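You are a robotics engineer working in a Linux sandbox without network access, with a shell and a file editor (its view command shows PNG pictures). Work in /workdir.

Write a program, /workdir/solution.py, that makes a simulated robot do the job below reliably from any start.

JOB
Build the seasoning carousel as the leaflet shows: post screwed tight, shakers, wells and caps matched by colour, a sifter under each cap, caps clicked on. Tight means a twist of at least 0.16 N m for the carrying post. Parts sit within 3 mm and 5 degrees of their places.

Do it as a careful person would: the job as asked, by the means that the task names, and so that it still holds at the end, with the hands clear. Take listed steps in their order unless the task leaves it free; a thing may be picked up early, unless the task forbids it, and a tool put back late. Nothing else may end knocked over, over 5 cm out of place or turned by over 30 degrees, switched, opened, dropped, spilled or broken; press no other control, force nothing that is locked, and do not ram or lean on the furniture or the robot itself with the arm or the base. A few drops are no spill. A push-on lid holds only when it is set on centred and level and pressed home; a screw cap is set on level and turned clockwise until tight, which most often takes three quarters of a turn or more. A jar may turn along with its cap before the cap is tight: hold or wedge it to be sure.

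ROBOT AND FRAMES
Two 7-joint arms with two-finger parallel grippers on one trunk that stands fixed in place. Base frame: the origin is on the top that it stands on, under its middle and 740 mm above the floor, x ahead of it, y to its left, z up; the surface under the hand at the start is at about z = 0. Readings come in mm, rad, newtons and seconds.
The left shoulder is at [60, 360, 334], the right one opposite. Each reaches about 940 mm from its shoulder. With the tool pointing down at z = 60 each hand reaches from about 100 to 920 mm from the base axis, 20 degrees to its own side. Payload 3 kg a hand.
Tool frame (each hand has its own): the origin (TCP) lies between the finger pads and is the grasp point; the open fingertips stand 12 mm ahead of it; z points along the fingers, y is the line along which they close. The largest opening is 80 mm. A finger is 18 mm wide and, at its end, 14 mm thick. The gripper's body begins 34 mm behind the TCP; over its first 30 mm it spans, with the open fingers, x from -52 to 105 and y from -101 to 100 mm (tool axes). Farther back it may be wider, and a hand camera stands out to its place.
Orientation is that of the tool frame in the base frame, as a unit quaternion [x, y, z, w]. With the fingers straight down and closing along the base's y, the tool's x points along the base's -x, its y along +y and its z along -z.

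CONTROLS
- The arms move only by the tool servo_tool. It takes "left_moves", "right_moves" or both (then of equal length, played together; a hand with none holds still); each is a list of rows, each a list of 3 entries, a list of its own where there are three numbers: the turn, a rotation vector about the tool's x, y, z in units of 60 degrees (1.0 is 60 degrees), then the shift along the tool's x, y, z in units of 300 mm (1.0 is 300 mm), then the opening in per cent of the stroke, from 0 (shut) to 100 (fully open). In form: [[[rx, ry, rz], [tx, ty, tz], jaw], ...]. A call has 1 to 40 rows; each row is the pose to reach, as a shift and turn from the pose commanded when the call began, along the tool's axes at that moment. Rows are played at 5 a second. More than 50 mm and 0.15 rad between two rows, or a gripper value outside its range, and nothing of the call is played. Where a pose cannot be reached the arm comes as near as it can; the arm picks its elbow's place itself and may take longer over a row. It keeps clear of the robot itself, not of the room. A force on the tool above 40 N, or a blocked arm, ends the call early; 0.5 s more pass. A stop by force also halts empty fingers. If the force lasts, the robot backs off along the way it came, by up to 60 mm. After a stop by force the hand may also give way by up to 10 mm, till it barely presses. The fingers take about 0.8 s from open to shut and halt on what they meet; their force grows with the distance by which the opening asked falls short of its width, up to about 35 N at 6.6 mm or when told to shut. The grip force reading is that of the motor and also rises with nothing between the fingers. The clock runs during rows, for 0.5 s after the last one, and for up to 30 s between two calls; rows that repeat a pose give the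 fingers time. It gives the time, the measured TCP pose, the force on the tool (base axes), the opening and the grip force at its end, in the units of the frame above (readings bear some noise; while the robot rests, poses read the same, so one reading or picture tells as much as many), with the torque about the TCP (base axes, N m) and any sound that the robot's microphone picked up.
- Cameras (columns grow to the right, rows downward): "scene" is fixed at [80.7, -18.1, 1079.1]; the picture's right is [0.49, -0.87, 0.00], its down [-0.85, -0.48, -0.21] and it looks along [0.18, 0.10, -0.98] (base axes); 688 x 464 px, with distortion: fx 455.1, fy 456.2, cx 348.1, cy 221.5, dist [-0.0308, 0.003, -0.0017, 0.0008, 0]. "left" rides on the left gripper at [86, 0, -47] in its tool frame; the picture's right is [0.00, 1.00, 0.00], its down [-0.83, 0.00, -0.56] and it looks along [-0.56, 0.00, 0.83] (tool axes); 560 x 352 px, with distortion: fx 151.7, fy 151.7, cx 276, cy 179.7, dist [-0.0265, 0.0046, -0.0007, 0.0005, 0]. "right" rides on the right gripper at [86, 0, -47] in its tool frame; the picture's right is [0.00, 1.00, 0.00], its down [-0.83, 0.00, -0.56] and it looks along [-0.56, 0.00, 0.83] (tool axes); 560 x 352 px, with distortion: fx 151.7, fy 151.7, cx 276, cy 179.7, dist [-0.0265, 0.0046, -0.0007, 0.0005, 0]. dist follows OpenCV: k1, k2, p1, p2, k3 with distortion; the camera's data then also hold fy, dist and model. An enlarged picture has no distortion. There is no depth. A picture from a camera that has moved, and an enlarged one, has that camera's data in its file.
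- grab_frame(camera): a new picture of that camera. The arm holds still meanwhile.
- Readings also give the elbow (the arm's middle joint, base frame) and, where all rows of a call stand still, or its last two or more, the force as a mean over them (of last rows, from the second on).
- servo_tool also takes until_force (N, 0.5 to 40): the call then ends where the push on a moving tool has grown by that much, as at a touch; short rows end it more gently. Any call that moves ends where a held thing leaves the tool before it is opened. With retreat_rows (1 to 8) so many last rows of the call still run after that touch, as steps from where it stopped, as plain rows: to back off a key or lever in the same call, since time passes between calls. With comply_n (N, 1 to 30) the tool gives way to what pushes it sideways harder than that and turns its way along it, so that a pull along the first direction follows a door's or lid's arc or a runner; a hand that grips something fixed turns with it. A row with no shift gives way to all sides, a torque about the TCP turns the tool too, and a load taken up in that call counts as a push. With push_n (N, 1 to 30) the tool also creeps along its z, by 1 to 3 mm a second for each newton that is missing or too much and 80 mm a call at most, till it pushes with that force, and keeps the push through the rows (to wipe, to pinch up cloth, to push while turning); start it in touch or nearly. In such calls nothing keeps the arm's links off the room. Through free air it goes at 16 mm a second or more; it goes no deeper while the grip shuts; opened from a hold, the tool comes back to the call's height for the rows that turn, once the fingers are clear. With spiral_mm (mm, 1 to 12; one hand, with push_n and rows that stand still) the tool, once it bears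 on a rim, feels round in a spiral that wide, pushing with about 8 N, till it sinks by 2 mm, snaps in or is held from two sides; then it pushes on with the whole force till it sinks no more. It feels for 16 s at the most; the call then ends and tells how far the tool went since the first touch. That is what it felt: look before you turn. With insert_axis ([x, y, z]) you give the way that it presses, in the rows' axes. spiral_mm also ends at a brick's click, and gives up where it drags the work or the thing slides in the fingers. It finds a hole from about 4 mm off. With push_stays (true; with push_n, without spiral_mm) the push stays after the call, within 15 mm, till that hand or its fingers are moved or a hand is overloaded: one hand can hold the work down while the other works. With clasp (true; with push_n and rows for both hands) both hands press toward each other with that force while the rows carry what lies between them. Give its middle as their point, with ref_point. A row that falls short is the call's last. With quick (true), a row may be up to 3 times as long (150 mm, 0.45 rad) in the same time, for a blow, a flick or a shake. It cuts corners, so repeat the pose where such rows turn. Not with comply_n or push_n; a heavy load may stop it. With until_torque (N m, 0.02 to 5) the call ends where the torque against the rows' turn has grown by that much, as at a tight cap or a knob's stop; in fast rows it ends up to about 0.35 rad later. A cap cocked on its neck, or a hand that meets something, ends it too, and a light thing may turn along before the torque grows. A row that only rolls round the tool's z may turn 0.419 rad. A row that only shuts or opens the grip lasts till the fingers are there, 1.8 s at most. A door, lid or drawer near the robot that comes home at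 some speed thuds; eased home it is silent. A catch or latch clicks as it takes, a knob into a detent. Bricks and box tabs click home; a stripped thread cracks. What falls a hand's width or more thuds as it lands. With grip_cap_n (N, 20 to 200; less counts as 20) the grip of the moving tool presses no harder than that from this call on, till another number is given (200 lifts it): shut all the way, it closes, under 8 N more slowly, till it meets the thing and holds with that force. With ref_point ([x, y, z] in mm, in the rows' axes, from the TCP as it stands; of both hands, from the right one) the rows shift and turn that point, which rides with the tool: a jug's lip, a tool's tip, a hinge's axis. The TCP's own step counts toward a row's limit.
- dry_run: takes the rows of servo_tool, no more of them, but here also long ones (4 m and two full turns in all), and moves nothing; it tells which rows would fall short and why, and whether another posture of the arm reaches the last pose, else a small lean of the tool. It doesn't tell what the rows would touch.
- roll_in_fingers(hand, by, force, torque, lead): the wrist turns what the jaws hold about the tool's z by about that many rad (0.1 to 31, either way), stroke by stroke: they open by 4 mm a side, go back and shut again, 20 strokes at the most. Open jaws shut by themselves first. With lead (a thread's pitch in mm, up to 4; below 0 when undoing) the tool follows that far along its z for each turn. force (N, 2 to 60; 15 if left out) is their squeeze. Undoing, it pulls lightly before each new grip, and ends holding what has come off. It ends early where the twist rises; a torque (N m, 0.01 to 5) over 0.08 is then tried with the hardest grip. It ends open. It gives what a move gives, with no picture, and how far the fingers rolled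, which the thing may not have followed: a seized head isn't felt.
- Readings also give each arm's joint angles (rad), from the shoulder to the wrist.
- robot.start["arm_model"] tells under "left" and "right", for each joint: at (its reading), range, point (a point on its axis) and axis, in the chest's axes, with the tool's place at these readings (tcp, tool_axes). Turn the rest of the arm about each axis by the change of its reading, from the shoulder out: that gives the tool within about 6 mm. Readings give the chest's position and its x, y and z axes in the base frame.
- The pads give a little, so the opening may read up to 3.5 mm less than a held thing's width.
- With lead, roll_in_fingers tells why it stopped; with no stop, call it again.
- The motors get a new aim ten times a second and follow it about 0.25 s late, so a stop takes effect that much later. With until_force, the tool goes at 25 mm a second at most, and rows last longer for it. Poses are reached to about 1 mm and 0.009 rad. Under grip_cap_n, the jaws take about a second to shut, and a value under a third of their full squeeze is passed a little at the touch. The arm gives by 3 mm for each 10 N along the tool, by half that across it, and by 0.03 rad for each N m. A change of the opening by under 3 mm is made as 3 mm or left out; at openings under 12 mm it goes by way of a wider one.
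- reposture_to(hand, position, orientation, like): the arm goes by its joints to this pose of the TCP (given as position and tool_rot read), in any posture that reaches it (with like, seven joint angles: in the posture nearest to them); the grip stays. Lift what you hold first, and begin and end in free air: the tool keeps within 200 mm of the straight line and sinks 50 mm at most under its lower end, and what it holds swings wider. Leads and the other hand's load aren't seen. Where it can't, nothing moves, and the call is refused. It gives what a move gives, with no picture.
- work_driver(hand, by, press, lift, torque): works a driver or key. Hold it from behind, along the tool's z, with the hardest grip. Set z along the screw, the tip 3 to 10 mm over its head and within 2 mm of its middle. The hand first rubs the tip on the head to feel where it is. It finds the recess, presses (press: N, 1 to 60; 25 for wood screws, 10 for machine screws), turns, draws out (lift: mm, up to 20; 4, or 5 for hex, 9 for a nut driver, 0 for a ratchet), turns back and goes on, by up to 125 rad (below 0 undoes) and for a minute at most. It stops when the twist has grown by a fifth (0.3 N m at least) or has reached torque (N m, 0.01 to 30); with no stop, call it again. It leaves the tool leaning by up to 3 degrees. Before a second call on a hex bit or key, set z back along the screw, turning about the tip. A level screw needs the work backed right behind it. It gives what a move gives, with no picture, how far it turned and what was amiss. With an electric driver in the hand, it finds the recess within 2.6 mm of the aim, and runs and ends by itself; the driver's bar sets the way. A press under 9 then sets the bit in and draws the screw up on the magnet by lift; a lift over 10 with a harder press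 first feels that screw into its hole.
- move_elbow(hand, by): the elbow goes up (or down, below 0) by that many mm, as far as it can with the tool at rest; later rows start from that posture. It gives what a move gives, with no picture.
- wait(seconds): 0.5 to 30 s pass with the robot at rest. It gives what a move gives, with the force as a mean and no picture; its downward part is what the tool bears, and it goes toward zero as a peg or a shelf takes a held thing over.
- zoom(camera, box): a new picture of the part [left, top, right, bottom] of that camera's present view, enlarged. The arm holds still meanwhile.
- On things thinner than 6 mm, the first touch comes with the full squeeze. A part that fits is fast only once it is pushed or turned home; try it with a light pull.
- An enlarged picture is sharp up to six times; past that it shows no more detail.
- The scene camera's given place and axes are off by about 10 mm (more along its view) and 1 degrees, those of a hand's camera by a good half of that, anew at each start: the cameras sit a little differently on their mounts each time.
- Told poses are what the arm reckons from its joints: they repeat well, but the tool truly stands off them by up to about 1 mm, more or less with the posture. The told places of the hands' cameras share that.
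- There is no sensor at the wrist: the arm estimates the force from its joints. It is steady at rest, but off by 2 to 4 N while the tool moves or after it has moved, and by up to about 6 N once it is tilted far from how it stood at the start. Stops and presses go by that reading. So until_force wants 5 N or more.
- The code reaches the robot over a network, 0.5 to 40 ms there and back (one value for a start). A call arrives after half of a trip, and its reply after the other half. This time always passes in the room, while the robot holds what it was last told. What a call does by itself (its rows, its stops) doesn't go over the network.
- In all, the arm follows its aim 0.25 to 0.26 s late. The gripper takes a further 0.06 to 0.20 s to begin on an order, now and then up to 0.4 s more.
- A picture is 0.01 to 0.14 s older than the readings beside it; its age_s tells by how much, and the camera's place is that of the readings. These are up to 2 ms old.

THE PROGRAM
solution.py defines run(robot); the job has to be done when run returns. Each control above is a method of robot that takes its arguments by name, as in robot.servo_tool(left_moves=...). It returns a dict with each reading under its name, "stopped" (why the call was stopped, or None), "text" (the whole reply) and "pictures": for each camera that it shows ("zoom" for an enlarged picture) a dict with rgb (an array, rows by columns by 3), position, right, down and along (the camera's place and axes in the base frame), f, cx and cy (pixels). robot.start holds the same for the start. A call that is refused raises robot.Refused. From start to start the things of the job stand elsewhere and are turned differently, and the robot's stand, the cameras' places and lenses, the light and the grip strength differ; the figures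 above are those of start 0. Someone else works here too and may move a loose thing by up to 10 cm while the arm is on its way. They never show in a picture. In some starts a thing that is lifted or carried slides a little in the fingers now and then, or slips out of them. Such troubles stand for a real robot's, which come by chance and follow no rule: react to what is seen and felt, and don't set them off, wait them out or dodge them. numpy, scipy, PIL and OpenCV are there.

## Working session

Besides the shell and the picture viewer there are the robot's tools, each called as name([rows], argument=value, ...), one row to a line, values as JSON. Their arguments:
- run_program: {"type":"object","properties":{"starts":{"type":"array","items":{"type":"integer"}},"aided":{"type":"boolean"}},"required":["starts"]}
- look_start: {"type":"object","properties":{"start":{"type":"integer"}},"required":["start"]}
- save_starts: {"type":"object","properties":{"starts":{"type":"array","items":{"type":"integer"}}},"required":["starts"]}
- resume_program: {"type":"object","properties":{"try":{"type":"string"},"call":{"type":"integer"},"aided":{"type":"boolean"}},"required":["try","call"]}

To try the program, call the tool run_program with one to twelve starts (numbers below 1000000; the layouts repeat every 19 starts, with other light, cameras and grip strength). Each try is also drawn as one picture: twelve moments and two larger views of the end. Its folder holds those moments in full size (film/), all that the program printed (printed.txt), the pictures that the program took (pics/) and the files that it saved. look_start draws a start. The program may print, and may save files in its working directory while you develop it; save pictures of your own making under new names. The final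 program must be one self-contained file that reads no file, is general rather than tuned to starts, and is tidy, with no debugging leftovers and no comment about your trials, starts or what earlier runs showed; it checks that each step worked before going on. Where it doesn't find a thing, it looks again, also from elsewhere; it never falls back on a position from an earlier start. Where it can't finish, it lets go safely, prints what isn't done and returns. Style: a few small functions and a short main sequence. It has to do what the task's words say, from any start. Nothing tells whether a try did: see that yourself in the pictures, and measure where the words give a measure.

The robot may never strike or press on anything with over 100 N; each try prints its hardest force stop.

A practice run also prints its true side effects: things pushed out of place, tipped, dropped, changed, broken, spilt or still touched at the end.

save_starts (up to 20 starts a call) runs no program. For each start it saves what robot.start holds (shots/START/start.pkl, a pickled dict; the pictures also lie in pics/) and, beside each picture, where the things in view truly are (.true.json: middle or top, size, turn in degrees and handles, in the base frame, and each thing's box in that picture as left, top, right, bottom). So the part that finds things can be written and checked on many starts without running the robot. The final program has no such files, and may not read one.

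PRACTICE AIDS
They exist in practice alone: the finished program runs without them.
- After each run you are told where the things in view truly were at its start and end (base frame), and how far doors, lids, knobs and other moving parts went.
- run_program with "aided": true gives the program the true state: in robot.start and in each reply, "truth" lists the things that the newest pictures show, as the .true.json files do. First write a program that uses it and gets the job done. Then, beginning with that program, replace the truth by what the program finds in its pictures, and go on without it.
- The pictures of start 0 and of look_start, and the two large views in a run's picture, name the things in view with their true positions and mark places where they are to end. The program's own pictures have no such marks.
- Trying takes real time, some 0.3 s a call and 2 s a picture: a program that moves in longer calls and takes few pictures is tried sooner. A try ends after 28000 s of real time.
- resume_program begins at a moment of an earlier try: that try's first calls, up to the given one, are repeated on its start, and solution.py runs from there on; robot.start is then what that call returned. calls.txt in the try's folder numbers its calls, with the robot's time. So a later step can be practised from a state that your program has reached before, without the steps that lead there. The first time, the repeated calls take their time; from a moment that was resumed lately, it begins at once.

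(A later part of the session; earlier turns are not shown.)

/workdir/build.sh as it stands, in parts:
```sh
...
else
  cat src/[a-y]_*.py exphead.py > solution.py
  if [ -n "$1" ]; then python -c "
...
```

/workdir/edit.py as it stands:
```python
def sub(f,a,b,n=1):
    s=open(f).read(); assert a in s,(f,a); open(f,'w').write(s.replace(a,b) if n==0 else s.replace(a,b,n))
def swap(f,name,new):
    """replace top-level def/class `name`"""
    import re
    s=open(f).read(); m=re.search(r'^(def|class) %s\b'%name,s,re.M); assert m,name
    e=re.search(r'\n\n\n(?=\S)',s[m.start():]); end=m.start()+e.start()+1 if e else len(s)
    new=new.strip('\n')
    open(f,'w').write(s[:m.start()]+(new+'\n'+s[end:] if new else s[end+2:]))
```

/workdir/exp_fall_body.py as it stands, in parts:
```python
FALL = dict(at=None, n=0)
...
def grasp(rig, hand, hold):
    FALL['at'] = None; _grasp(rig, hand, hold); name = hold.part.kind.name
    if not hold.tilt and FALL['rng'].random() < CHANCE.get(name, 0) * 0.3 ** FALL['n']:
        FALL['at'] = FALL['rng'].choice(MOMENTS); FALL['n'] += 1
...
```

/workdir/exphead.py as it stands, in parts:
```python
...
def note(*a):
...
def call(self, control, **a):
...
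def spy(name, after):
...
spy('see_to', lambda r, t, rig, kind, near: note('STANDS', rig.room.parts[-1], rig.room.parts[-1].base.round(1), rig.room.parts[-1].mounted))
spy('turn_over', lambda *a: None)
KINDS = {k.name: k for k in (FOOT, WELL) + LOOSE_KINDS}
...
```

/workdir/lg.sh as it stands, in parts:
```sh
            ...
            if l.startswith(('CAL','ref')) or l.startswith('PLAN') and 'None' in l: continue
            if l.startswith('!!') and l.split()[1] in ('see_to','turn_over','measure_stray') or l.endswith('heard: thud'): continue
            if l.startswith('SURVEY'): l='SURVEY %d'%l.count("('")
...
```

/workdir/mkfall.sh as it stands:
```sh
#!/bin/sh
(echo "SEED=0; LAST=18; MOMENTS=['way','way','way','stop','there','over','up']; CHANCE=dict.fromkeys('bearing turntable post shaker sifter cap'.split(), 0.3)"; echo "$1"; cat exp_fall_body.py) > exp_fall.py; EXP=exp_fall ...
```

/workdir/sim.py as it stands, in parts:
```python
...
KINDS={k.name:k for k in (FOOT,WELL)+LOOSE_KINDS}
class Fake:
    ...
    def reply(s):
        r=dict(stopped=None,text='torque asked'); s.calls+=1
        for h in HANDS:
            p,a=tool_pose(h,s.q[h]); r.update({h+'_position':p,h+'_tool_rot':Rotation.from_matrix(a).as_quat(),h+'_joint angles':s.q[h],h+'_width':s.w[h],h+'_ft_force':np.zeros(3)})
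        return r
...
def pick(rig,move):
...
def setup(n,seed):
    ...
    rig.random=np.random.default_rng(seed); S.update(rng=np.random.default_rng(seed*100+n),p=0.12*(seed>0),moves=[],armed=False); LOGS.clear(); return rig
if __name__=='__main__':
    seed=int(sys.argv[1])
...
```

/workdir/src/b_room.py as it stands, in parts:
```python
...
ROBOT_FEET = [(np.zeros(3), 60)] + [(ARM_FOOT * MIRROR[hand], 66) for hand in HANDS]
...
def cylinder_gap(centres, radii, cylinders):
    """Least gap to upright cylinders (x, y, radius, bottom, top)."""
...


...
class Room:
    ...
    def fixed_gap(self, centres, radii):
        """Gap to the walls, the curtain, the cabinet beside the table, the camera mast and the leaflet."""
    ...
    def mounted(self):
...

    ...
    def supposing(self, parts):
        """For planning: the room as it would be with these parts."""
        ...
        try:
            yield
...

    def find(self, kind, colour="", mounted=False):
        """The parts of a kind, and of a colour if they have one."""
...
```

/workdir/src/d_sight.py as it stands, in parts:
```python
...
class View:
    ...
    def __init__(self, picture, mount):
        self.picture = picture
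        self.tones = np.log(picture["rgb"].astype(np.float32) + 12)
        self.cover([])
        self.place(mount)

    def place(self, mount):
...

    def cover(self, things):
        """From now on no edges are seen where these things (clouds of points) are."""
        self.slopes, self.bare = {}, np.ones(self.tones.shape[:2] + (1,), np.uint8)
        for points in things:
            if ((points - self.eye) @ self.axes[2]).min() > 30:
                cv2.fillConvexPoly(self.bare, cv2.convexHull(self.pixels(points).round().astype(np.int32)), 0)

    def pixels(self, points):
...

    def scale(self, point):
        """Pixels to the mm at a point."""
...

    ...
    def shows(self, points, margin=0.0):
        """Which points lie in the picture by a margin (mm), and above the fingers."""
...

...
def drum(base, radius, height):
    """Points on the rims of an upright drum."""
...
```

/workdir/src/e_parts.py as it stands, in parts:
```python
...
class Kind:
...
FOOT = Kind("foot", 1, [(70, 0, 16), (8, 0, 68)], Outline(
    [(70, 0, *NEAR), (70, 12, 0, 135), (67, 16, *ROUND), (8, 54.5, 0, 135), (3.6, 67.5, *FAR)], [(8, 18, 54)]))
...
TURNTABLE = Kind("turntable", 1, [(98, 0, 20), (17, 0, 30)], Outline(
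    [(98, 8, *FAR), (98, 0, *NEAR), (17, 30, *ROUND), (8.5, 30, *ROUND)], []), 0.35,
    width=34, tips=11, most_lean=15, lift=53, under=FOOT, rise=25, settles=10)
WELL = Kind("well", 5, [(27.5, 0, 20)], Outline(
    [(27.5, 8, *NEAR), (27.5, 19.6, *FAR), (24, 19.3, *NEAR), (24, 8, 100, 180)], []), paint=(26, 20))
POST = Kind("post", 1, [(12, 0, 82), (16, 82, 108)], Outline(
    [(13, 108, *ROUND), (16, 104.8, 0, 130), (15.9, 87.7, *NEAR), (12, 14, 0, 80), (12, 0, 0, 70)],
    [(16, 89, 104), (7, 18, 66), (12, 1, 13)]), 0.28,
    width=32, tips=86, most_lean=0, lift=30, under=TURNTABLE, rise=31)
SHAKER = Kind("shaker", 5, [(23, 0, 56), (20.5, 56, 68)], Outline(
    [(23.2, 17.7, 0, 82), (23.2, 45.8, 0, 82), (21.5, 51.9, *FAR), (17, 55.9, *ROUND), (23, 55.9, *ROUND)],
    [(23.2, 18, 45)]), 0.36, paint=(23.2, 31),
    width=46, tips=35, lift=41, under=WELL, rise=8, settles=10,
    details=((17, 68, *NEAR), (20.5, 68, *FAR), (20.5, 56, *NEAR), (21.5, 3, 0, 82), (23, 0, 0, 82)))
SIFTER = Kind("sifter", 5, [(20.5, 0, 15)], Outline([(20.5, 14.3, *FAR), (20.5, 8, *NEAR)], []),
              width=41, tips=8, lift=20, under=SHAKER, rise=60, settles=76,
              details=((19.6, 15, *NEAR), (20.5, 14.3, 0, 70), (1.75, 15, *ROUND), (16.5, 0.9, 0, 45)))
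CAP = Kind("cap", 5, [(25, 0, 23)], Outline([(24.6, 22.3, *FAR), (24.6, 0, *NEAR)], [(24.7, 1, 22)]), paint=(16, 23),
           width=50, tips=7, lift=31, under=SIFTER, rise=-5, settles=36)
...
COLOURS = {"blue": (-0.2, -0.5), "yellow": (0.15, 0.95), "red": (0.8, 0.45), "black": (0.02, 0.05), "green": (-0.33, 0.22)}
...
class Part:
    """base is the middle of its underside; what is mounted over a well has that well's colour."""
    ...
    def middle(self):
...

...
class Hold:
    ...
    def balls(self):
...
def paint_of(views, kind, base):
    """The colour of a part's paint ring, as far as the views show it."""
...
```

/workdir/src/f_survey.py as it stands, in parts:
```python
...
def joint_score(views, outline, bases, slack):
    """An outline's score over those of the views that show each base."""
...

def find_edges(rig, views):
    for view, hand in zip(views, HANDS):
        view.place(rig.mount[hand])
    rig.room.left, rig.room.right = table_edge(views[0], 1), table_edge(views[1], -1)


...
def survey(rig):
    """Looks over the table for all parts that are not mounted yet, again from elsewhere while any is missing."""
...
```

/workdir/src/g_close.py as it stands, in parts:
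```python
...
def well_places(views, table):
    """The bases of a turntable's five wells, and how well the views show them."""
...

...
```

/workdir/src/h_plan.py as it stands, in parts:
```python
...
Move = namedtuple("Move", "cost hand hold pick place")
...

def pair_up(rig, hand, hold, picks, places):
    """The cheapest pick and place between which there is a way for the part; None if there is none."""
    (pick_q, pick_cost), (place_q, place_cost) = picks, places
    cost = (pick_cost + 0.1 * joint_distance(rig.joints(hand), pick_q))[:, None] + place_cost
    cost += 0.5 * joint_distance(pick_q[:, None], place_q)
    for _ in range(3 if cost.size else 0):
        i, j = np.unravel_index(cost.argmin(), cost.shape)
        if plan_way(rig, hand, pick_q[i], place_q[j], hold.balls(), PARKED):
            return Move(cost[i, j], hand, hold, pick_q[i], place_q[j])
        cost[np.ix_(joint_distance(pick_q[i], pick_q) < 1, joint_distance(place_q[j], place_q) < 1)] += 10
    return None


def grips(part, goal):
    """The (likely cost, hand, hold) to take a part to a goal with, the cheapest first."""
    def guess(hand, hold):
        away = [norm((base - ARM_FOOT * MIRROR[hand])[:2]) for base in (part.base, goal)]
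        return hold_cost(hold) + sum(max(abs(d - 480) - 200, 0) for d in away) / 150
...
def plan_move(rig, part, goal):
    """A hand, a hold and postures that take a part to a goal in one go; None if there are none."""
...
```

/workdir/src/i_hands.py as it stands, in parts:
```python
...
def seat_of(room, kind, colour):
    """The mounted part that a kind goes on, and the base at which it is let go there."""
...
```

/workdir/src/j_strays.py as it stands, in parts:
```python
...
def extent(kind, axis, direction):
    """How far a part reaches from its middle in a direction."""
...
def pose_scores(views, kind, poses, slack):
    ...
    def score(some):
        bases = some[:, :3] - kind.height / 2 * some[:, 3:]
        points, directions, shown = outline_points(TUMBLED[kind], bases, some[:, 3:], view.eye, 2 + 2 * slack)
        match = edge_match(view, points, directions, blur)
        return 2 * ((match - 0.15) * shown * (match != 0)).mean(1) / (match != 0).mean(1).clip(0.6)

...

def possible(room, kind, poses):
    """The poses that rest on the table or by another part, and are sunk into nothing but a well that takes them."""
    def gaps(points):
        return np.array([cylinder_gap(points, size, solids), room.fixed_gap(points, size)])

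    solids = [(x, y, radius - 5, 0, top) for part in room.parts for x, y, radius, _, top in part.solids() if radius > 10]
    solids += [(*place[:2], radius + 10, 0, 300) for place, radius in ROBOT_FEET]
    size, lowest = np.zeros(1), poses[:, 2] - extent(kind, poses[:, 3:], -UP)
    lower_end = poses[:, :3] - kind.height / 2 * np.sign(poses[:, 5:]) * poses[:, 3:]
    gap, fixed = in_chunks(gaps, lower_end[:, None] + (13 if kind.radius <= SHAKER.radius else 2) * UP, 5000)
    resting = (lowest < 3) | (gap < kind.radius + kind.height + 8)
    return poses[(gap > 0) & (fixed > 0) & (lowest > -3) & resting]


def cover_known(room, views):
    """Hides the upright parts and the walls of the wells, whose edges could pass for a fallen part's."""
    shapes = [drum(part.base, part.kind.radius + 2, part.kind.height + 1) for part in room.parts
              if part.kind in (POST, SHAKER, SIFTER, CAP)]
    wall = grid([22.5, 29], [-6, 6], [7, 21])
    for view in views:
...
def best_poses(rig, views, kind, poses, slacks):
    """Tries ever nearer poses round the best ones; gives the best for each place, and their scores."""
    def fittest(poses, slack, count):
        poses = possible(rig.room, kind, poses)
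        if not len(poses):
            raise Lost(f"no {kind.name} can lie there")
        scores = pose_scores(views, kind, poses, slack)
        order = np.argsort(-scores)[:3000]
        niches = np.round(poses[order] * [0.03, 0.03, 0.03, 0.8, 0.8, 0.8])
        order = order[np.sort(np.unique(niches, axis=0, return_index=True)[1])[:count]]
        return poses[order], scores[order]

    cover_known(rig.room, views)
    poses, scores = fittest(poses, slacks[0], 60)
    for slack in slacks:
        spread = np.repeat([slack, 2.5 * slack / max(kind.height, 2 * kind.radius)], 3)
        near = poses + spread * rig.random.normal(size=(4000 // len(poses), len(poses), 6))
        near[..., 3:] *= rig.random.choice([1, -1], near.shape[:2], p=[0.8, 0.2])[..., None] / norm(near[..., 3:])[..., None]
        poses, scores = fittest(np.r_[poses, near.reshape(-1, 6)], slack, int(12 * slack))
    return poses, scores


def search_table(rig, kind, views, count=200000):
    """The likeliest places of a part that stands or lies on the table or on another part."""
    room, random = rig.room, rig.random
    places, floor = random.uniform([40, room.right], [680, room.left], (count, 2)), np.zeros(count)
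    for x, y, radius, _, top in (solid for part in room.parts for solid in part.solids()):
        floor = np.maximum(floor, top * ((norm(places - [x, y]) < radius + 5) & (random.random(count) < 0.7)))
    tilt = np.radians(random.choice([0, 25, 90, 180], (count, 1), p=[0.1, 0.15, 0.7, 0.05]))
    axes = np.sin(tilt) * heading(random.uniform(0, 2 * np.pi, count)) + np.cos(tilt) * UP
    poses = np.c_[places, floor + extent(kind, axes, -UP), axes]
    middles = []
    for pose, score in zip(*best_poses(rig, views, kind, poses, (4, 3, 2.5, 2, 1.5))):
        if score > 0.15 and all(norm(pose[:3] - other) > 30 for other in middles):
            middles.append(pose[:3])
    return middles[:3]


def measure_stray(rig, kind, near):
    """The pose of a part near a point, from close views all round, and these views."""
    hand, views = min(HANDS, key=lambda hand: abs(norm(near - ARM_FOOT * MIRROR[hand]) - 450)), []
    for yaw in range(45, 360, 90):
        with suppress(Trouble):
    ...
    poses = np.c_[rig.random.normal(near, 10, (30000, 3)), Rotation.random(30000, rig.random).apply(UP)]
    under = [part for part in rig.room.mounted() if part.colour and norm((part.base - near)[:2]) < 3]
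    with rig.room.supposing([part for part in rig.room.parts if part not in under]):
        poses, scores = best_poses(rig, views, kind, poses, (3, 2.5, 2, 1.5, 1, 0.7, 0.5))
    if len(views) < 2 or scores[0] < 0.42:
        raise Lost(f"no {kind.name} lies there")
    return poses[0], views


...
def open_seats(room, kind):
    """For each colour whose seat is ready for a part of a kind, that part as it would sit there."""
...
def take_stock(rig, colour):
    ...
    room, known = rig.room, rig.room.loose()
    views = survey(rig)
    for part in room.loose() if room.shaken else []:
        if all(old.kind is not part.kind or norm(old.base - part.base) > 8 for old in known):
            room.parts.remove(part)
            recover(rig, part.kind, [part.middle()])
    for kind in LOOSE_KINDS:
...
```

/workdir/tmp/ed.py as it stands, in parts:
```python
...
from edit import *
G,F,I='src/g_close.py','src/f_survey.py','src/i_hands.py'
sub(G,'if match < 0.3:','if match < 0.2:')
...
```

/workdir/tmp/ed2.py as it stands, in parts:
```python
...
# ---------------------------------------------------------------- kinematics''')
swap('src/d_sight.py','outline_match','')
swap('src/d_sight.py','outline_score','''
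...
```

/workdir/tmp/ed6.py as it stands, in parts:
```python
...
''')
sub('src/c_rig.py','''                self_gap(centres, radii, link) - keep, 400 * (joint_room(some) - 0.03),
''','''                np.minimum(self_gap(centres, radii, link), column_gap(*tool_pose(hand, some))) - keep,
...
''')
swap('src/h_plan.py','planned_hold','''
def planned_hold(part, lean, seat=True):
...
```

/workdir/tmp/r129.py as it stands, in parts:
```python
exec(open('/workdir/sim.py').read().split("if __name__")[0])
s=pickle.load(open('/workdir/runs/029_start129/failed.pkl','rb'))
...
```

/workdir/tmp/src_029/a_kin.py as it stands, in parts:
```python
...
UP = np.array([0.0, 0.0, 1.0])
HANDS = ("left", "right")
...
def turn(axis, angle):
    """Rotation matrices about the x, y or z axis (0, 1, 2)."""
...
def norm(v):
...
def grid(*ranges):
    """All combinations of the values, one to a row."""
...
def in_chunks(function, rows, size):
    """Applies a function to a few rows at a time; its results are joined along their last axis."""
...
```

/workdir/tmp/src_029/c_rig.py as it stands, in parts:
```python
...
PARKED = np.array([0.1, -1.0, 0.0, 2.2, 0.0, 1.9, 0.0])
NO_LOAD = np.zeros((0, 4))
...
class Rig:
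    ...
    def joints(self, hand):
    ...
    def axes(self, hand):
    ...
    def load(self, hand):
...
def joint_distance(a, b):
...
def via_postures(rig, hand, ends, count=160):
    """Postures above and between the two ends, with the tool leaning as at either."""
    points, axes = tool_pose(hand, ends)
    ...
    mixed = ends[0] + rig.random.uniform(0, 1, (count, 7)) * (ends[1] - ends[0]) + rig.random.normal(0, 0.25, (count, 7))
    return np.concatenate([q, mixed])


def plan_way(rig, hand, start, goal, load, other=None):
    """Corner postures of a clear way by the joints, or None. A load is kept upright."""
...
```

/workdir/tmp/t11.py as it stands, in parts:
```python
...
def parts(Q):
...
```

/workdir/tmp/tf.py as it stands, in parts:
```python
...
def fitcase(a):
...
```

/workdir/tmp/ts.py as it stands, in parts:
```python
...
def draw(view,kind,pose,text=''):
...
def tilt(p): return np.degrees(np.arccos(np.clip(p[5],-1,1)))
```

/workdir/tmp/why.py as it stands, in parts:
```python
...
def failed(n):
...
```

```bash
cd /workdir && cat > tmp/rw.py <<'E'
exec(open('/workdir/sim.py').read().split("if __name__")[0])
s=pickle.load(open('/workdir/runs/035_start115/failed.pkl','rb'))
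rig=setup(1,0); room=rig.room; room.right,room.left,room.leaflet=s['room']; room.parts=[Part(KINDS[t[0]],*t[1:]) for t in s['parts']]
print(s['flags'],s['jaw'],s['hold'],s['read']['left_width'],s['read']['left_position'])
for h in HANDS: rig.robot.q[h]=np.array(s['read'][h+'_joint angles'])
rig.call('wait')
seat=seat_of(room,SIFTER,'blue')[1]; part=min(room.find(SIFTER),key=lambda p:norm(p.base-seat))
for k in range(4):
    m=plan_move(rig,part,seat); print(m.hand,m.hold.lean,round(m.cost,1),m.pick,rig.gaps(m.hand,m.pick[None]).ravel(),[(lambda w:w and len(w))(plan_way(rig,m.hand,rig.joints('left'),m.pick,NO_LOAD)) for _ in range(2)]); rig.shunned['left'].append(m.pick)
E
python tmp/rw.py; grep -n -A14 'Traceback\|with close_work' runs/035_start115/log.txt | tail -14 | cut -c1-160; grep -n 'PLAN\|no clear' runs/035_start115/log.txt | tail -12 | cut -c1-140
```

```text
(0.0, True, True) {'left': 80.0, 'right': 80.0} {'left': None, 'right': None} 80.0 [286.4, -263.4, 271.4]
left -15 2.1 [ 0.55  1.27  1.    1.14 -0.92  0.97 -0.38] [28.37 57.53] [2, 2]
left -15 2.3 [ 1.26  0.99 -0.08  1.15 -0.18  0.83  0.94] [25.87 52.29] [2, 2]
left 15 2.3 [ 1.23  0.95 -0.05  1.24 -0.14  0.74 -2.49] [33.29 59.43] [2, 2]
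left 15 2.7 [-2.49 -1.27 -2.11  1.12 -1.3   1.14 -1.97] [26.93 58.53] [None, None]
202: 955  1681   with close_work(rig, hand, [move.pick] * 2):
203-         ~~~~~~~~~~^^^^^^^^^^^^^^^^^^^^^^^^^^^^
205-    return next(self.gen)
206-  File "solution.py", line 1322, in close_work
207-    travel(rig, hand, postures)
208-    ~~~~~~^^^^^^^^^^^^^^^^^^^^^
209-  File "solution.py", line 479, in travel
210-    raise Trouble(f"no clear way for the {hand} arm")
211-<run_path>.Trouble: no clear way for the left arm
212-
158: 801  1395 !! fit_part no clear way for the left arm
159: 801  1395 PLAN sifter [133.  63.   0.] -> [ 250. -253.   93.] left 15 cost 4.1 7.3s
160: 801  1395 !! fit_part no clear way for the left arm
161: 801  1395 PLAN sifter [133.  63.   0.] -> [ 250. -253.   93.] left -15 cost 4.0 6.0s
162: 801  1395 !! fit_part no clear way for the left arm
163: 801  1395 PLAN sifter [133.  63.   0.] -> [ 250. -253.   93.] left -15 cost 4.3 8.5s
198: 955  1681 PLAN sifter [ 380. -389.    0.] -> [ 252. -254.   93.] left 15 cost 2.7 2.3s
199: 955  1681 !! fit_part no clear way for the left arm
200: 955  1681 PLAN sifter [ 380. -389.    0.] -> [ 252. -254.   93.] left -15 cost 2.9 2.4s
201: 955  1681 !! fit_part no clear way for the left arm
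210:    raise Trouble(f"no clear way for the {hand} arm")
211:<run_path>.Trouble: no clear way for the left arm
```

```bash
cd /workdir && cat > tmp/rw2.py <<'E'
exec(open('/workdir/tmp/rw.py').read().split("seat=")[0])
g=np.array([-2.49,-1.27,-2.11,1.12,-1.3,1.14,-1.97])
def rate(a,b): 
    t=time.time(); return [(lambda w:w and len(w))(plan_way(rig,'left',a,b,NO_LOAD)) for _ in range(6)],round(time.time()-t)
print(rate(rig.joints('left'),g),rate(PARKED,g))
E
python tmp/rw2.py | tail -1; python - <<'E'
from edit import *
sub('src/c_rig.py','''    return np.concatenate([q, mixed])
''','''    mixed[::2, 3] = rig.random.uniform(1.6, 2.7, count // 2)
    return np.concatenate([q, mixed])
''')
sub('src/c_rig.py','''"""Postures above and between the two ends, with the tool leaning as at either."""''','''"""Postures above and between the two ends: with the tool leaning as at either, or with the arm drawn in."""''')
E
python tmp/rw2.py | tail -1
```

```text
([None, None, None, None, None, None], 5) ([None, None, None, None, None, None], 5)
([None, None, None, None, None, None], 6) ([None, None, None, None, None, None], 5)
```

```bash
cd /workdir && python - <<'E'
from edit import *
sub('src/c_rig.py','''    mixed[::2, 3] = rig.random.uniform(1.6, 2.7, count // 2)
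''','')
sub('src/c_rig.py','''"""Postures above and between the two ends: with the tool leaning as at either, or with the arm drawn in."""''','''"""Postures above and between the two ends, with the tool leaning as at either."""''')
swap('src/h_plan.py','pair_up','''
def pair_up(rig, hand, hold, picks, places):
    """The cheapest pick and place with a way to the one and on to the other; None if there is none."""
    (pick_q, pick_cost), (place_q, place_cost) = picks, places
    cost = (pick_cost + 0.1 * joint_distance(rig.joints(hand), pick_q))[:, None] + place_cost
    cost += 0.5 * joint_distance(pick_q[:, None], place_q)
    for _ in range(4 if cost.size else 0):
        i, j = np.unravel_index(cost.argmin(), cost.shape)
        from_pick, from_place = joint_distance(pick_q[i], pick_q), joint_distance(place_q[j], place_q)
        if not plan_way(rig, hand, rig.joints(hand), pick_q[i], NO_LOAD, PARKED):
            cost[from_pick < 2] += 10
        elif plan_way(rig, hand, pick_q[i], place_q[j], hold.balls(), PARKED):
            return Move(cost[i, j], hand, hold, pick_q[i], place_q[j])
        else:
            cost[np.ix_(from_pick < 1, from_place < 1)] += 10
    return None
''')
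E
ls runs/035_start115/ov/*.fit runs/035_start120/ov/*.fit | xargs -n1 basename | sed 's/.fit//; s/bp//' | tr '\n' ' '; cat > tmp/show.py <<'E'
exec(open('/workdir/tmp/tf.py').read().split("if __name__")[0])
ims=[]
for a in sys.argv[1:]:
    d,rig,views,kind=fitcase(a)
    ims+=[cv2.resize((255*(v.picture['rgb'][...,::-1]/255.)**0.6).astype(np.uint8),(400,251)) for v in views[:3]]; ims+=[ims[0]*0]*(-len(ims)%3)
cv2.imwrite('/workdir/tmp/m.png',np.vstack([np.hstack(ims[i:i+3]) for i in range(0,len(ims),3)]))
E
```

```text
01_338 02_356 03_400 04_500 05_521 06_567 07_766 08_767 09_767 10_781 11_801 12_914 13_915 14_929 15_935 16_955 01_202 02_299 03_320 04_448 05_536 06_557 07_594 08_637 09_778 10_799 11_840 12_1123 13_1124 14_1145 15_1167 16_1186 17_1275 18_1276 19_1294 20_1315 21_1340 22_1409 23_1430 24_1453 25_1473 26_1492 27_1568 28_1569 29_1590 30_1612 31_1632 32_1645 33_1648 34_1669 35_1692 36_1709 37_1770 38_1771 39_1792 40_1819 41_1843 42_1856 43_1859 44_1880 45_1898 46_1941 47_1982 48_2056 49_2077 50_2095 51_2170 52_2190 53_2209 54_2232 55_2252 
```

```bash
cd /workdir && python tmp/show.py 035_start115:11 035_start120:16 035_start120:31 035_start120:46
```

```text
(no output)
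```

View /workdir/tmp/m.png

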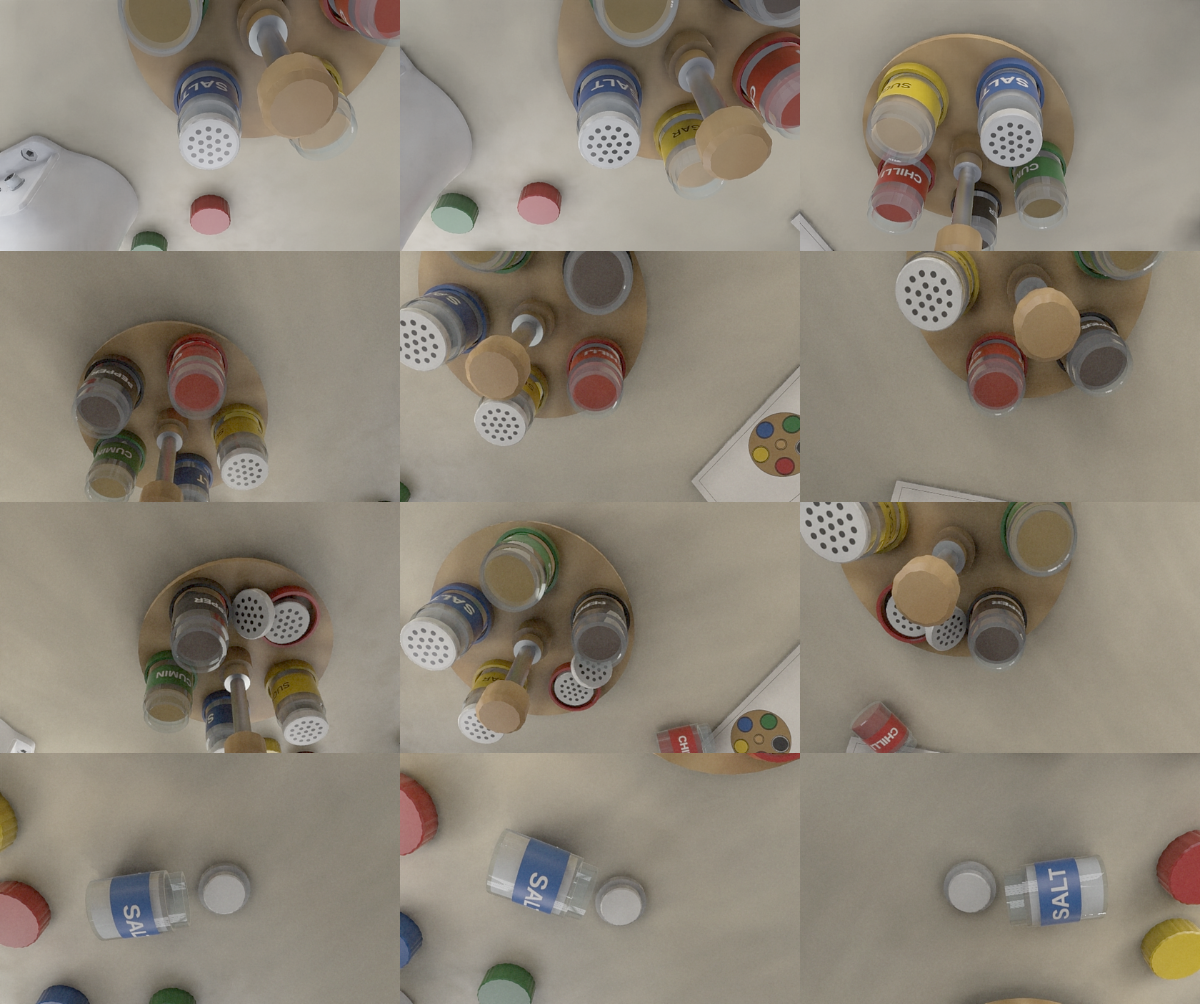

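```bash
cd /workdir && python - <<'E'
from edit import *
swap('src/j_strays.py','possible','''
def possible(room, kind, poses):
    """The poses that rest on the table or by another part. Only into an open seat may a part have sunk."""
    def gaps(points):
        return np.array([cylinder_gap(points, size, solids), room.fixed_gap(points, size)])

    solids = [(x, y, radius + (-5 if radius > 50 else 4), 0, top - 2)
              for part in room.parts for x, y, radius, _, top in part.solids() if radius > 10]
    solids += [(*place[:2], radius + 40, 0, 300) for place, radius in ROBOT_FEET]
    size, lowest = np.zeros(1), poses[:, 2] - extent(kind, poses[:, 3:], -UP)
    lower_end = poses[:, :3] - kind.height / 2 * np.sign(poses[:, 5:]) * poses[:, 3:]
    gap, fixed = in_chunks(gaps, lower_end[:, None], 5000)
    resting = (lowest < 3) | (gap < kind.radius + kind.height)
    seated = np.zeros(len(poses), bool)
    for seat in open_seats(room, kind):
        off = lower_end - seat.base
        seated |= (norm(off[:, :2]) < 4) & (off[:, 2] > -2) & (off[:, 2] < 20) & (poses[:, 5] > 0.9)
    return poses[seated | (gap > 0) & (fixed > 0) & (lowest > -3) & resting]
''')
E
cat > tmp/tc.py <<'E'
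exec(open('/workdir/tmp/tf.py').read().split("if __name__")[0])
import json
_cover=cover_known
def ringwall(base,r0,r1,z0,z1): return [base+grid([r0,r1],[-.21*r1,.21*r1],[z0,z1])@turn(2,k*np.pi/8) for k in range(16)]
def cover_known(room,views):
    with room.supposing([p for p in room.parts if not p.mounted or p.kind not in (SHAKER,SIFTER,CAP) or MODE==0]): _cover(room,views)
ims=[]
for a,st in [x.split(',') for x in sys.argv[1:]]:
  for MODE in (0,1):
   for K in (SIFTER,CAP):
    d,rig,views,kind=fitcase(a); kind=K; s=pickle.load(open(glob.glob('/workdir/runs/%s/%s.pkl'%(a.split(':')[0],st))[0],'rb'))
    rig.room.parts=[Part(KINDS[t[0]],*t[1:]) for t in s['parts']]; c=rig.room.parts[0].base; t0=time.time()
    n=60000; poses=np.c_[c+rig.random.uniform([-100,-100,35],[100,100,140],(n,3)),Rotation.random(n,rig.random).apply(UP)]
    poses=np.r_[poses,[np.r_[x.middle(),UP] for x in open_seats(rig.room,kind)]]
    P,S=best_poses(rig,views,kind,poses,(3,2.5,2,1.5,1,0.7,0.5)); print(a,MODE,kind.name,len(views),' '.join('%.2f(%d,%d,%d t%d)'%(s,*p[:3],tilt(p)) for p,s in zip(P[:3],S)),'%.0fs'%(time.time()-t0),flush=True)
E
ls runs/035_start115/stock* runs/035_start120/stock* | xargs -n1 basename | tr '\n' ' '; python tmp/tc.py 035_start115:11,stock718 035_start120:16,stock1078
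```

```text
stock259.pkl stock292.pkl stock453.pkl stock718.pkl stock86.pkl stock865.pkl stock1078.pkl stock1230.pkl stock1366.pkl stock144.pkl stock1522.pkl stock1725.pkl stock2012.pkl stock2123.pkl stock254.pkl stock394.pkl stock489.pkl stock730.pkl stock87.pkl 035_start115:11 0 sifter 4 0.38(331,-191,122 t122) 0.37(330,-184,110 t12) 0.36(333,-188,119 t128) 3sTraceback (most recent call last):
  File "/workdir/tmp/tc.py", line 14, in <module>
    poses=np.r_[poses,[np.r_[x.middle(),UP] for x in open_seats(rig.room,kind)]]
          ~~~~~^^^^^^^^^^^^^^^^^^^^^^^^^^^^^^^^^^^^^^^^^^^^^^^^^^^^^^^^^^^^^^^^^
    res = self.concatenate(tuple(objs), axis=axis)
ValueError: all the input arrays must have same number of dimensions, but the array at index 0 has 2 dimension(s) and the array at index 1 has 1 dimension(s)
```

```bash
cd /workdir && sed -i 's/poses=np.r_\[poses,\[np.r_\[x.middle(),UP\] for x in open_seats(rig.room,kind)\]\]/poses=np.r_[poses,np.reshape([np.r_[x.middle(),UP] for x in open_seats(rig.room,kind)],(-1,6))]/' tmp/tc.py && python tmp/tc.py 035_start115:11,stock718 035_start120:16,stock1078
```

```text
035_start115:11 0 sifter 4 0.38(331,-191,122 t122) 0.37(330,-184,110 t12) 0.36(333,-188,119 t128) 3s
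035_start115:11 0 cap 4 0.30(326,-180,113 t110) 0.30(326,-181,114 t112) 0.30(325,-178,105 t158) 2s
035_start115:11 1 sifter 4 0.74(248,-254,102 t0) 0.66(250,-254,102 t9) 0.65(250,-253,107 t168) 3s
035_start115:11 1 cap 4 0.68(387,-181,57 t103) 0.67(383,-184,62 t99) 0.67(383,-184,62 t99) 2s
035_start120:16 0 sifter 4 0.27(270,47,136 t131) 0.26(270,48,136 t128) 0.26(269,48,135 t129) 3s
035_start120:16 0 cap 4 0.34(269,5,101 t122) 0.33(269,6,103 t57) 0.31(273,8,98 t131) 3s
035_start120:16 1 sifter 4 0.29(233,91,61 t60) 0.27(345,33,52 t67) 0.27(265,42,124 t162) 3s
035_start120:16 1 cap 4 0.54(221,90,53 t109) 0.51(218,90,48 t112) 0.49(221,90,52 t70) 2s
```

```bash
cd /workdir && python - <<'E'
from edit import *
sub('src/d_sight.py','''    def cover(self, things):
        """From now on no edges are seen where these things (clouds of points) are."""
        self.slopes, self.bare = {}, np.ones(self.tones.shape[:2] + (1,), np.uint8)
        for points in things:
            if ((points - self.eye) @ self.axes[2]).min() > 30:
                cv2.fillConvexPoly(self.bare, cv2.convexHull(self.pixels(points).round().astype(np.int32)), 0)
''','''    def cover(self, things=(), spared=()):
        """From now on no edges are seen where the things (clouds of points) are, save where the spared ones are."""
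        self.slopes, self.bare = {}, np.ones(self.tones.shape[:2] + (1,), np.uint8)
        for value, clouds in enumerate((things, spared)):
            for points in clouds:
                if ((points - self.eye) @ self.axes[2]).min() > 30:
                    cv2.fillConvexPoly(self.bare, cv2.convexHull(self.pixels(points).round().astype(np.int32)), value)
''')
sub('src/d_sight.py','self.cover([])','self.cover()')
swap('src/j_strays.py','cover_known','''
def cover_known(room, views, kind):
    """Hides the upright parts and the walls of the wells, whose edges could pass for a fallen part's."""
    shapes = [drum(part.base, part.kind.radius + 4, part.kind.height + 1) for part in room.parts
              if part.kind in (POST, SHAKER, SIFTER, CAP)]
    seats = [drum(seat.base, kind.radius + 5, kind.height + 10) for seat in open_seats(room, kind) if kind in (SIFTER, CAP)]
    wall = grid([22.5, 29], [-6, 6], [7, 21])
    for view in views:
        view.cover()
    for table in room.find(TURNTABLE) + room.find(TURNTABLE, mounted=True):
        shapes += [base + wall @ turn(2, k * np.pi / 8) for base in well_places(views, table)[0] for k in range(16)]
    for view in views:
        view.cover(shapes, seats)
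''')
sub('src/j_strays.py','''    cover_known(rig.room, views)
    poses, scores = fittest(poses, slacks[0], 60)
''','''    cover_known(rig.room, views, kind)
    poses, scores = fittest(poses, slacks[0], 60)
''')
sub('src/j_strays.py','''    middles = []
''','''    poses, middles = np.vstack([poses, *(np.r_[seat.middle(), UP] for seat in open_seats(room, kind))]), []
''')
sub('src/j_strays.py','''    under = [part for part in rig.room.mounted() if part.colour and norm((part.base - near)[:2]) < 3]
    with rig.room.supposing([part for part in rig.room.parts if part not in under]):
        poses, scores = best_poses(rig, views, kind, poses, (3, 2.5, 2, 1.5, 1, 0.7, 0.5))
    if len(views) < 2 or scores[0] < 0.42:
''','''    poses, scores = best_poses(rig, views, kind, poses, (3, 2.5, 2, 1.5, 1, 0.7, 0.5))
    if len(views) < 2 or scores[0] < 0.42:
''')
sub('src/j_strays.py',".clip(0.6)",".clip(0.75)")
sub('src/f_survey.py','''def find_edges(''','''def follow_turntable(views, room):
    """Sees by the outlines and the colours over the wells how far a falling part has turned the turntable."""
    def turned(part, angle):
        return centre + turn(2, angle) @ (part.base - centre)

    def misfit(angle):
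        painted = [[part for part in stack if part.kind.paint][-1] for stack in stacks]
        return sum(norm(paint_of(views, part.kind, turned(part, angle)) - COLOURS[part.colour]) for part in painted)

    centre, angles = room.find(FOOT, mounted=True)[0].base, np.radians(np.arange(360))
    stacks = [[part for part in room.mounted() if part.colour == colour] for colour in COLOURS]
    score = sum(joint_score(views, stack[-1].kind.outline, turned(stack[-1], angles), 1.2) for stack in stacks)
    angle = min(angles[score.reshape(5, 72).max(0).argmax()::72], key=misfit)
    for part in itertools.chain(*stacks):
        part.base = turned(part, angle)


def find_edges(''')
sub('src/j_strays.py','''    views = survey(rig)
''','''    views = survey(rig)
    if room.shaken and room.find(WELL, mounted=True):
        follow_turntable(views, room)
''')
sub('exphead.py',"spy('turn_over'","""_follow_turntable = follow_turntable
def follow_turntable(views, room):
    was = room.find(WELL, mounted=True)[0].base; _follow_turntable(views, room); note('SPIN', (room.find(WELL, mounted=True)[0].base - was).round(1))
spy('turn_over'""")
E
cat > tmp/tc.py <<'E'
exec(open('/workdir/tmp/tf.py').read().split("if __name__")[0])
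for a,st in [x.split(',') for x in sys.argv[1:]]:
    d,rig,views,kind=fitcase(a); s=pickle.load(open(glob.glob('/workdir/runs/%s/%s.pkl'%(a.split(':')[0],st))[0],'rb')); room=rig.room
    if len(views)>4:
        b=room.find(WELL,mounted=True)[0].base; c=room.parts[0].base; out=[]
        for ang in (0,1.0,3.3):
            for p in room.mounted():
                if p.colour: p.base=c+turn(2,ang)@(p.base-c)
            follow_turntable(views,room); out.append((room.find(WELL,mounted=True)[0].base-b).round(1)[:2])
        M=search_table(rig,kind,views); P=[R[0][np.argmin(norm(R[0][:,:3]-m))] for m in M]; S=[R[1][np.argmin(norm(R[0][:,:3]-m))] for m in M]
        print(a,*out,kind.name,' '.join('%.2f(%d,%d,%d t%d)'%(s,*p[:3],tilt(p)) for p,s in zip(P,S)),flush=True); continue
    for kind in SIFTER,CAP:
        room.parts=[Part(KINDS[t[0]],*t[1:]) for t in s['parts']]; c=room.parts[0].base
        if kind is CAP and a[-2:]=='11': room.parts+=[Part(SIFTER,room.find(SHAKER,'blue',True)[0].base+60*UP,'blue',True)]
        n=60000; poses=np.c_[c+rig.random.uniform([-100,-100,35],[100,100,140],(n,3)),Rotation.random(n,rig.random).apply(UP)]
        poses=np.vstack([poses,*[np.r_[x.middle(),UP] for x in open_seats(room,kind)]])
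        P,S=best_poses(rig,views,kind,poses,(3,2.5,2,1.5,1,0.7,0.5)); print(a,kind.name,len(views),' '.join('%.2f(%d,%d,%d t%d)'%(s,*p[:3],tilt(p)) for p,s in zip(P[:2],S)),flush=True)
E
python tmp/tc.py 035_start115:11,stock718 035_start120:16,stock1078 035_start115:7,stock718 035_start120:12,stock1078 035_start115:1,stock292  035_start115:4,stock453 035_start120:9,stock730
```

```text
035_start115:11 sifter 4 0.72(249,-253,102 t4) 0.63(250,-253,102 t7)
035_start115:11 cap 4 0.19(245,-255,97 t6) 0.17(385,-242,132 t40)
035_start120:16 sifter 4 0.28(368,29,106 t162) 0.25(219,90,48 t142)
035_start120:16 cap 4 0.23(290,23,117 t134) 0.22(290,23,116 t134)
035_start115:7 [-0.1  1.2] [-0.   0.3] [-0.   0.4] sifter 0.59(247,-254,107 t170) 0.57(48,-261,20 t94) 0.52(47,259,20 t98)
035_start120:12 [ 1.  -0.5] [ 0.7 -0.4] [ 0.6 -0.3] sifter 0.53(551,121,19 t71) 0.37(50,458,24 t90) 0.35(364,27,108 t169)
035_start115:1 [-0.1  1.2] [-0.1  1.5] [-0.1  1.6] shaker 0.41(327,-383,22 t90) 0.19(35,281,27 t95) 0.16(47,-231,23 t87)
035_start115:4 [-0.1  1.2] [-0.   0.3] [-0.   0.4] shaker 0.49(452,283,22 t88) 0.19(50,274,33 t94)
035_start120:9 [-1.   0.5] [-0.3  0.2] [-0.4  0.2] shaker 0.45(394,430,24 t88) 0.19(670,387,28 t82) 0.15(357,-435,35 t161)
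```

```bash
cd /workdir && cat > tmp/t3.py <<'E'
exec(open('/workdir/tmp/tf.py').read().split("if __name__")[0])
d,rig,views,kind=fitcase(sys.argv[1]); p=np.array(eval(sys.argv[2]),float); p=np.r_[p,UP]
ims=[draw(v,Kind('x',1,[(45,0,15)],None) if 0 else kind,p) for v in views if v.shows(p[:3],20)][:5]; cv2.imwrite('/workdir/tmp/m.png',np.hstack(ims))
E
python tmp/t3.py 035_start120:12 "(551,121,19)"
```

```text
(no output)
```

View /workdir/tmp/m.png

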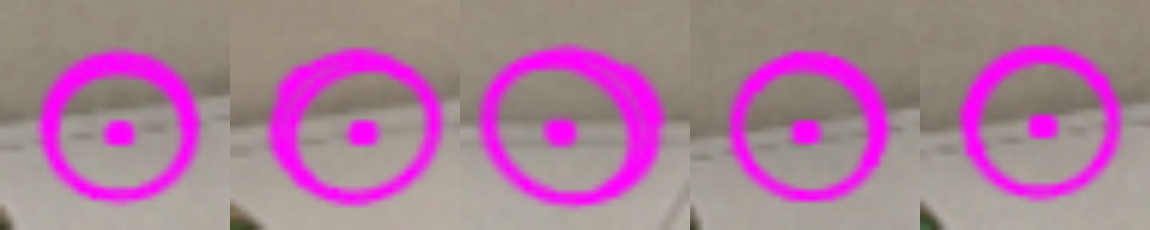

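```bash
cd /workdir && python - <<'E'
from edit import *
sub('src/j_strays.py',"(gap > 0) & (fixed > 0) & (lowest > -3) & resting]","(gap > 0) & (fixed > 8) & (poses[:, 0] > 70) & (lowest > -3) & resting]")
sub('exp_fall_body.py',"    if not hold.tilt and FALL","    if not hold.tilt and FALL['n'] < 1 and FALL")
sub('lg.sh',"l.endswith('heard: thud')","l.endswith(('heard: thud','is not held'))")
E
./mkfall.sh "SEED=2; CHANCE=dict(sifter=.6,cap=.8); MOMENTS=['way','there','there','over','over']" runs/028_start117/state08.pkl
```

```text
resume at call 390
```

resume_program(try="028_start117", call=390, aided=true)

```text
start 117: the program ran to its end; ended at 2401 s after 983 calls; force stops 0; side effects: none; picture: runs/036_start117/film.png
truly, at the start (base frame, mm): thrust bearing middle [304.0, -222.0, 5.0], turned -112.0 degrees; turntable middle [453.0, -34.0, 15.0], turned -83.0 degrees; salt shaker middle [414.0, 453.0, 34.0], turned -78.0 degrees; sifter middle [167.0, 267.0, 8.0], turned -118.0 degrees; sugar shaker middle [402.0, 667.0, 34.0], turned -61.0 degrees; sifter middle [212.0, 342.0, 8.0], turned -105.0 degrees; chilli shaker middle [370.0, 318.0, 34.0], turned -130.0 degrees; pepper shaker middle [447.0, 530.0, 34.0], turned -124.0 degrees; cumin shaker middle [291.0, 446.0, 34.0], turned -97.0 degrees; sifter middle [270.0, 556.0, 8.0], turned -86.0 degrees; carrying post middle [291.0, -80.0, 54.0], turned -72.0 degrees; shaker cap middle [178.0, -171.0, 11.0], turned -105.0 degrees; shaker cap middle [132.0, 192.0, 11.0], turned -66.0 degrees; shaker cap middle [258.0, 36.0, 11.0], turned -87.0 degrees; shaker cap middle [208.0, -247.0, 11.0], turned -89.0 degrees; shaker cap middle [143.0, -30.0, 11.0], turned -92.0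 degrees
truly, at the end (base frame, mm): turntable middle [301.0, 190.0, 40.0], turned -47.0 degrees; salt shaker middle [251.0, 145.0, 67.0], turned 154.0 degrees; sifter middle [243.0, 224.0, 101.0], turned -95.0 degrees; sugar shaker middle [328.0, 130.0, 67.0], turned -121.0 degrees; sifter middle [328.0, 130.0, 101.0], turned -121.0 degrees; chilli shaker middle [367.0, 199.0, 67.0], turned -106.0 degrees; sifter middle [251.0, 145.0, 101.0], turned -180.0 degrees; pepper shaker middle [314.0, 257.0, 67.0], turned -176.0 degrees; sifter middle [314.0, 257.0, 101.0], turned -102.0 degrees; cumin shaker middle [242.0, 224.0, 67.0], turned 68.0 degrees; sifter middle [367.0, 198.0, 101.0], turned -107.0 degrees; carrying post middle [301.0, 190.0, 110.0], turned -40.0 degrees; shaker cap middle [408.0, 30.0, 25.0], turned -179.0 degrees; shaker cap middle [132.0, 192.0, 11.0], turned -66.0 degrees; shaker cap middle [258.0, 36.0, 11.0], turned -87.0 degrees; shaker cap middle [208.0, -247.0, 11.0], turned -89.0 degrees
failed
```

```bash
cd /workdir; ./lg.sh 036 140 | cut -c1-140 | head -80
```

```text
== 036_start117
390 STEP 8 sifter blue
417 FALL sifter over [251. 147. 113.]
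469 SURVEY 9
469 SPIN [0. 0. 0.]
469 SEARCH sifter [249. 145. 108.] 0.64 [368. 198. 106.] 0.47 [166. -14. 9.] 0.35 15s
487 STRAY sifter [250.6 145.7 100.1] tilt 1 score 0.78 #6 TRUE [251.0, 145.0, 101.0] tilt 0 41s
487 STANDS blue sifter [250.9 145.9 93.] True
546 STEP 11 sifter black
565 FALL sifter there [351. 267. 178.]
566 servo_tool left {} [350.7 267. 201.] F [-0.8 -1.6 0.6] w 46.4 heard: thud, thud
583 SURVEY 7
583 SPIN [-0.1 1.2 0.]
604 STRAY sifter [399.6 283.8 7.2] tilt 4 score 0.81 #27 TRUE [400.0, 284.0, 8.0] tilt 0 28s
604 STANDS sifter [399.4 283.3 -0.] False
665 STEP 13 cap blue
691 FALL blue cap over [250. 146. 122.]
745 SURVEY 4
745 SPIN [0. 0. 0.]
745 SEARCH cap [251. 145. 103.] 0.71 [367. 198. 97.] 0.43 [161. -14. 10.] 0.40 12s
763 STRAY cap [250.3 145.4 101.6] tilt 5 score 0.63 #48 TRUE [251.0, 145.0, 102.0] tilt 0 36s
763 TURN blue cap right lean 0 tilt 5 -> lean 5 tilt 0 [380. 0. 0.] cost 1.2 3s
773 lower [-0.1 -0.8 1.6] w 49.0
796 STRAY cap [378.6 0. 11.9] tilt 176 score 0.79 #50 TRUE [378.0, 0.0, 11.0] tilt 0 24s
796 TURN blue cap right lean 45 tilt -176 -> lean -41 tilt -90 [340. -60. 30.] cost 2.7 7s
832 STRAY cap [335.7 -46.6 24.5] tilt 90 score 0.80 #52 TRUE [336.0, -47.0, 25.0] tilt 90 22s
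832 TURN blue cap left lean -15 tilt 90 -> lean 57 tilt 18 [400. 0. 8.] cost 2.3 1s
872 STRAY cap [403.2 0.3 10.6] tilt 179 score 1.11 #54 TRUE [403.0, 0.0, 11.0] tilt 180 25s
872 TURN blue cap left lean -30 tilt 179 -> lean 59 tilt 90 [340. -40. 25.] cost 2.8 11s
911 STRAY cap [332.4 -43.7 25.6] tilt 89 score 0.92 #56 TRUE [332.0, -44.0, 25.0] tilt 90 31s
911 TURN blue cap right lean -15 tilt 89 -> lean 56 tilt 18 [400. 0. 8.] cost 2.0 2s
929 !! fit_part the blue cap does not stand up
929 !! fit_part no cap was found
946 SURVEY 5
946 SPIN [0. 0. 0.]
968 STRAY cap [399.1 0.4 11.5] tilt 176 score 0.87 #58 TRUE [399.0, 0.0, 11.0] tilt 0 32s
968 TURN blue cap left lean 45 tilt -176 -> lean -41 tilt -90 [340. -40. 31.] cost 2.7 12s
1010 STRAY cap [375.8 -37.3 13.] tilt 176 score 1.07 #60 TRUE [375.0, -38.0, 11.0] tilt 180 34s
1010 TURN blue cap left lean 45 tilt -176 -> lean -41 tilt -90 [320. -80. 30.] cost 2.8 11s
1026 lower [-0.5 -0.3 -1.5] w 49.0
1049 STRAY cap [311.5 -80.2 25.4] tilt 90 score 0.88 #62 TRUE [311.0, -80.0, 25.0] tilt 90 26s
1049 TURN blue cap left lean -15 tilt 90 -> lean 57 tilt 18 [360. -20. 8.] cost 2.3 2s
1089 STRAY cap [363.4 -23.6 13.6] tilt 176 score 0.80 #64 TRUE [363.0, -24.0, 11.0] tilt 0 31s
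1089 TURN blue cap left lean 45 tilt -176 -> lean -41 tilt -90 [320. -80. 29.] cost 2.8 11s
1127 STRAY cap [306.9 -83.1 24.3] tilt 90 score 0.90 #66 TRUE [307.0, -84.0, 25.0] tilt 90 25s
1127 TURN blue cap left lean -15 tilt 90 -> lean 57 tilt 18 [360. -40. 8.] cost 1.9 2s
1143 !! fit_part the blue cap does not stand up
1143 !! fit_part no cap was found
1157 SURVEY 5
1157 SPIN [0. 0. 0.]
1178 STRAY cap [371.2 -38.3 12.3] tilt 177 score 0.81 #68 TRUE [371.0, -39.0, 11.0] tilt 0 32s
1178 TURN blue cap left lean -30 tilt 177 -> lean 57 tilt 90 [320. -80. 25.] cost 2.4 14s
1195 lower [0.7 -0.1 3.] w 49.3
1220 STRAY cap [311.1 -87. 24.6] tilt 91 score 0.78 #70 TRUE [311.0, -88.0, 25.0] tilt 90 30s
1220 TURN blue cap right lean -15 tilt 91 -> lean 58 tilt 18 [340. -40. 8.] cost 2.4 2s
1266 STRAY cap [334.3 -40.9 11.8] tilt 175 score 0.79 #72 TRUE [334.0, -42.0, 11.0] tilt 0 30s
1266 TURN blue cap left lean 45 tilt -175 -> lean -40 tilt -90 [400. -20. 28.] cost 2.8 10s
1311 STRAY cap [411.3 -14.9 25.2] tilt 90 score 0.77 #74 TRUE [411.0, -16.0, 25.0] tilt 90 35s
1311 TURN blue cap right lean -15 tilt 90 -> lean 57 tilt 18 [360. -40. 8.] cost 2.1 1s
1348 STRAY cap [348.8 -36.1 11.2] tilt 176 score 0.83 #76 TRUE [349.0, -37.0, 11.0] tilt 0 30s
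1348 TURN blue cap left lean 45 tilt -176 -> lean -41 tilt -90 [400. 20. 29.] cost 2.8 12s
1365 lower [0.4 -0. -1.9] w 49.3
1369 !! fit_part the blue cap does not stand up
1369 !! fit_part no cap was found
1369 fit_part, rig, kind, colour)
<run_path>.Lost: no cap was found
```

```bash
cd /workdir && ls runs/036*/ov/*.fit | xargs -n1 basename | sed 's/.fit//; s/bp//' | tr '\n' ' '; cat > tmp/show.py <<'E'
exec(open('/workdir/tmp/tf.py').read().split("if __name__")[0])
ims=[]
for a in sys.argv[1:]:
    d,rig,views,kind=fitcase(a); p=d['best'][0][0]
    for v in views[:4]:
        im=(255*(v.picture['rgb'][...,::-1]/255.)**0.6).astype(np.uint8); c=v.pixels(p[:3]).astype(int); im=cv2.copyMakeBorder(im,200,200,200,200,0); r=int(v.scale(p[:3])*(max(kind.radius,kind.height/2)+10))
        ims.append(cv2.resize(im[c[1]+200-r:c[1]+200+r,c[0]+200-r:c[0]+200+r],(200,200)))
    ims+=[ims[0]*0]*(-len(ims)%4)
cv2.imwrite('/workdir/tmp/m.png',np.vstack([np.hstack(ims[i:i+4]) for i in range(0,len(ims),4)]))
E
python tmp/show.py 036:6 036:7 036:8 036:9
```

```text
01_469 02_487 03_604 04_745 05_763 06_796 07_832 08_872 09_911 10_968 11_1010 12_1049 13_1089 14_1127 15_1178 16_1220 17_1266 18_1311 19_1348 
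```

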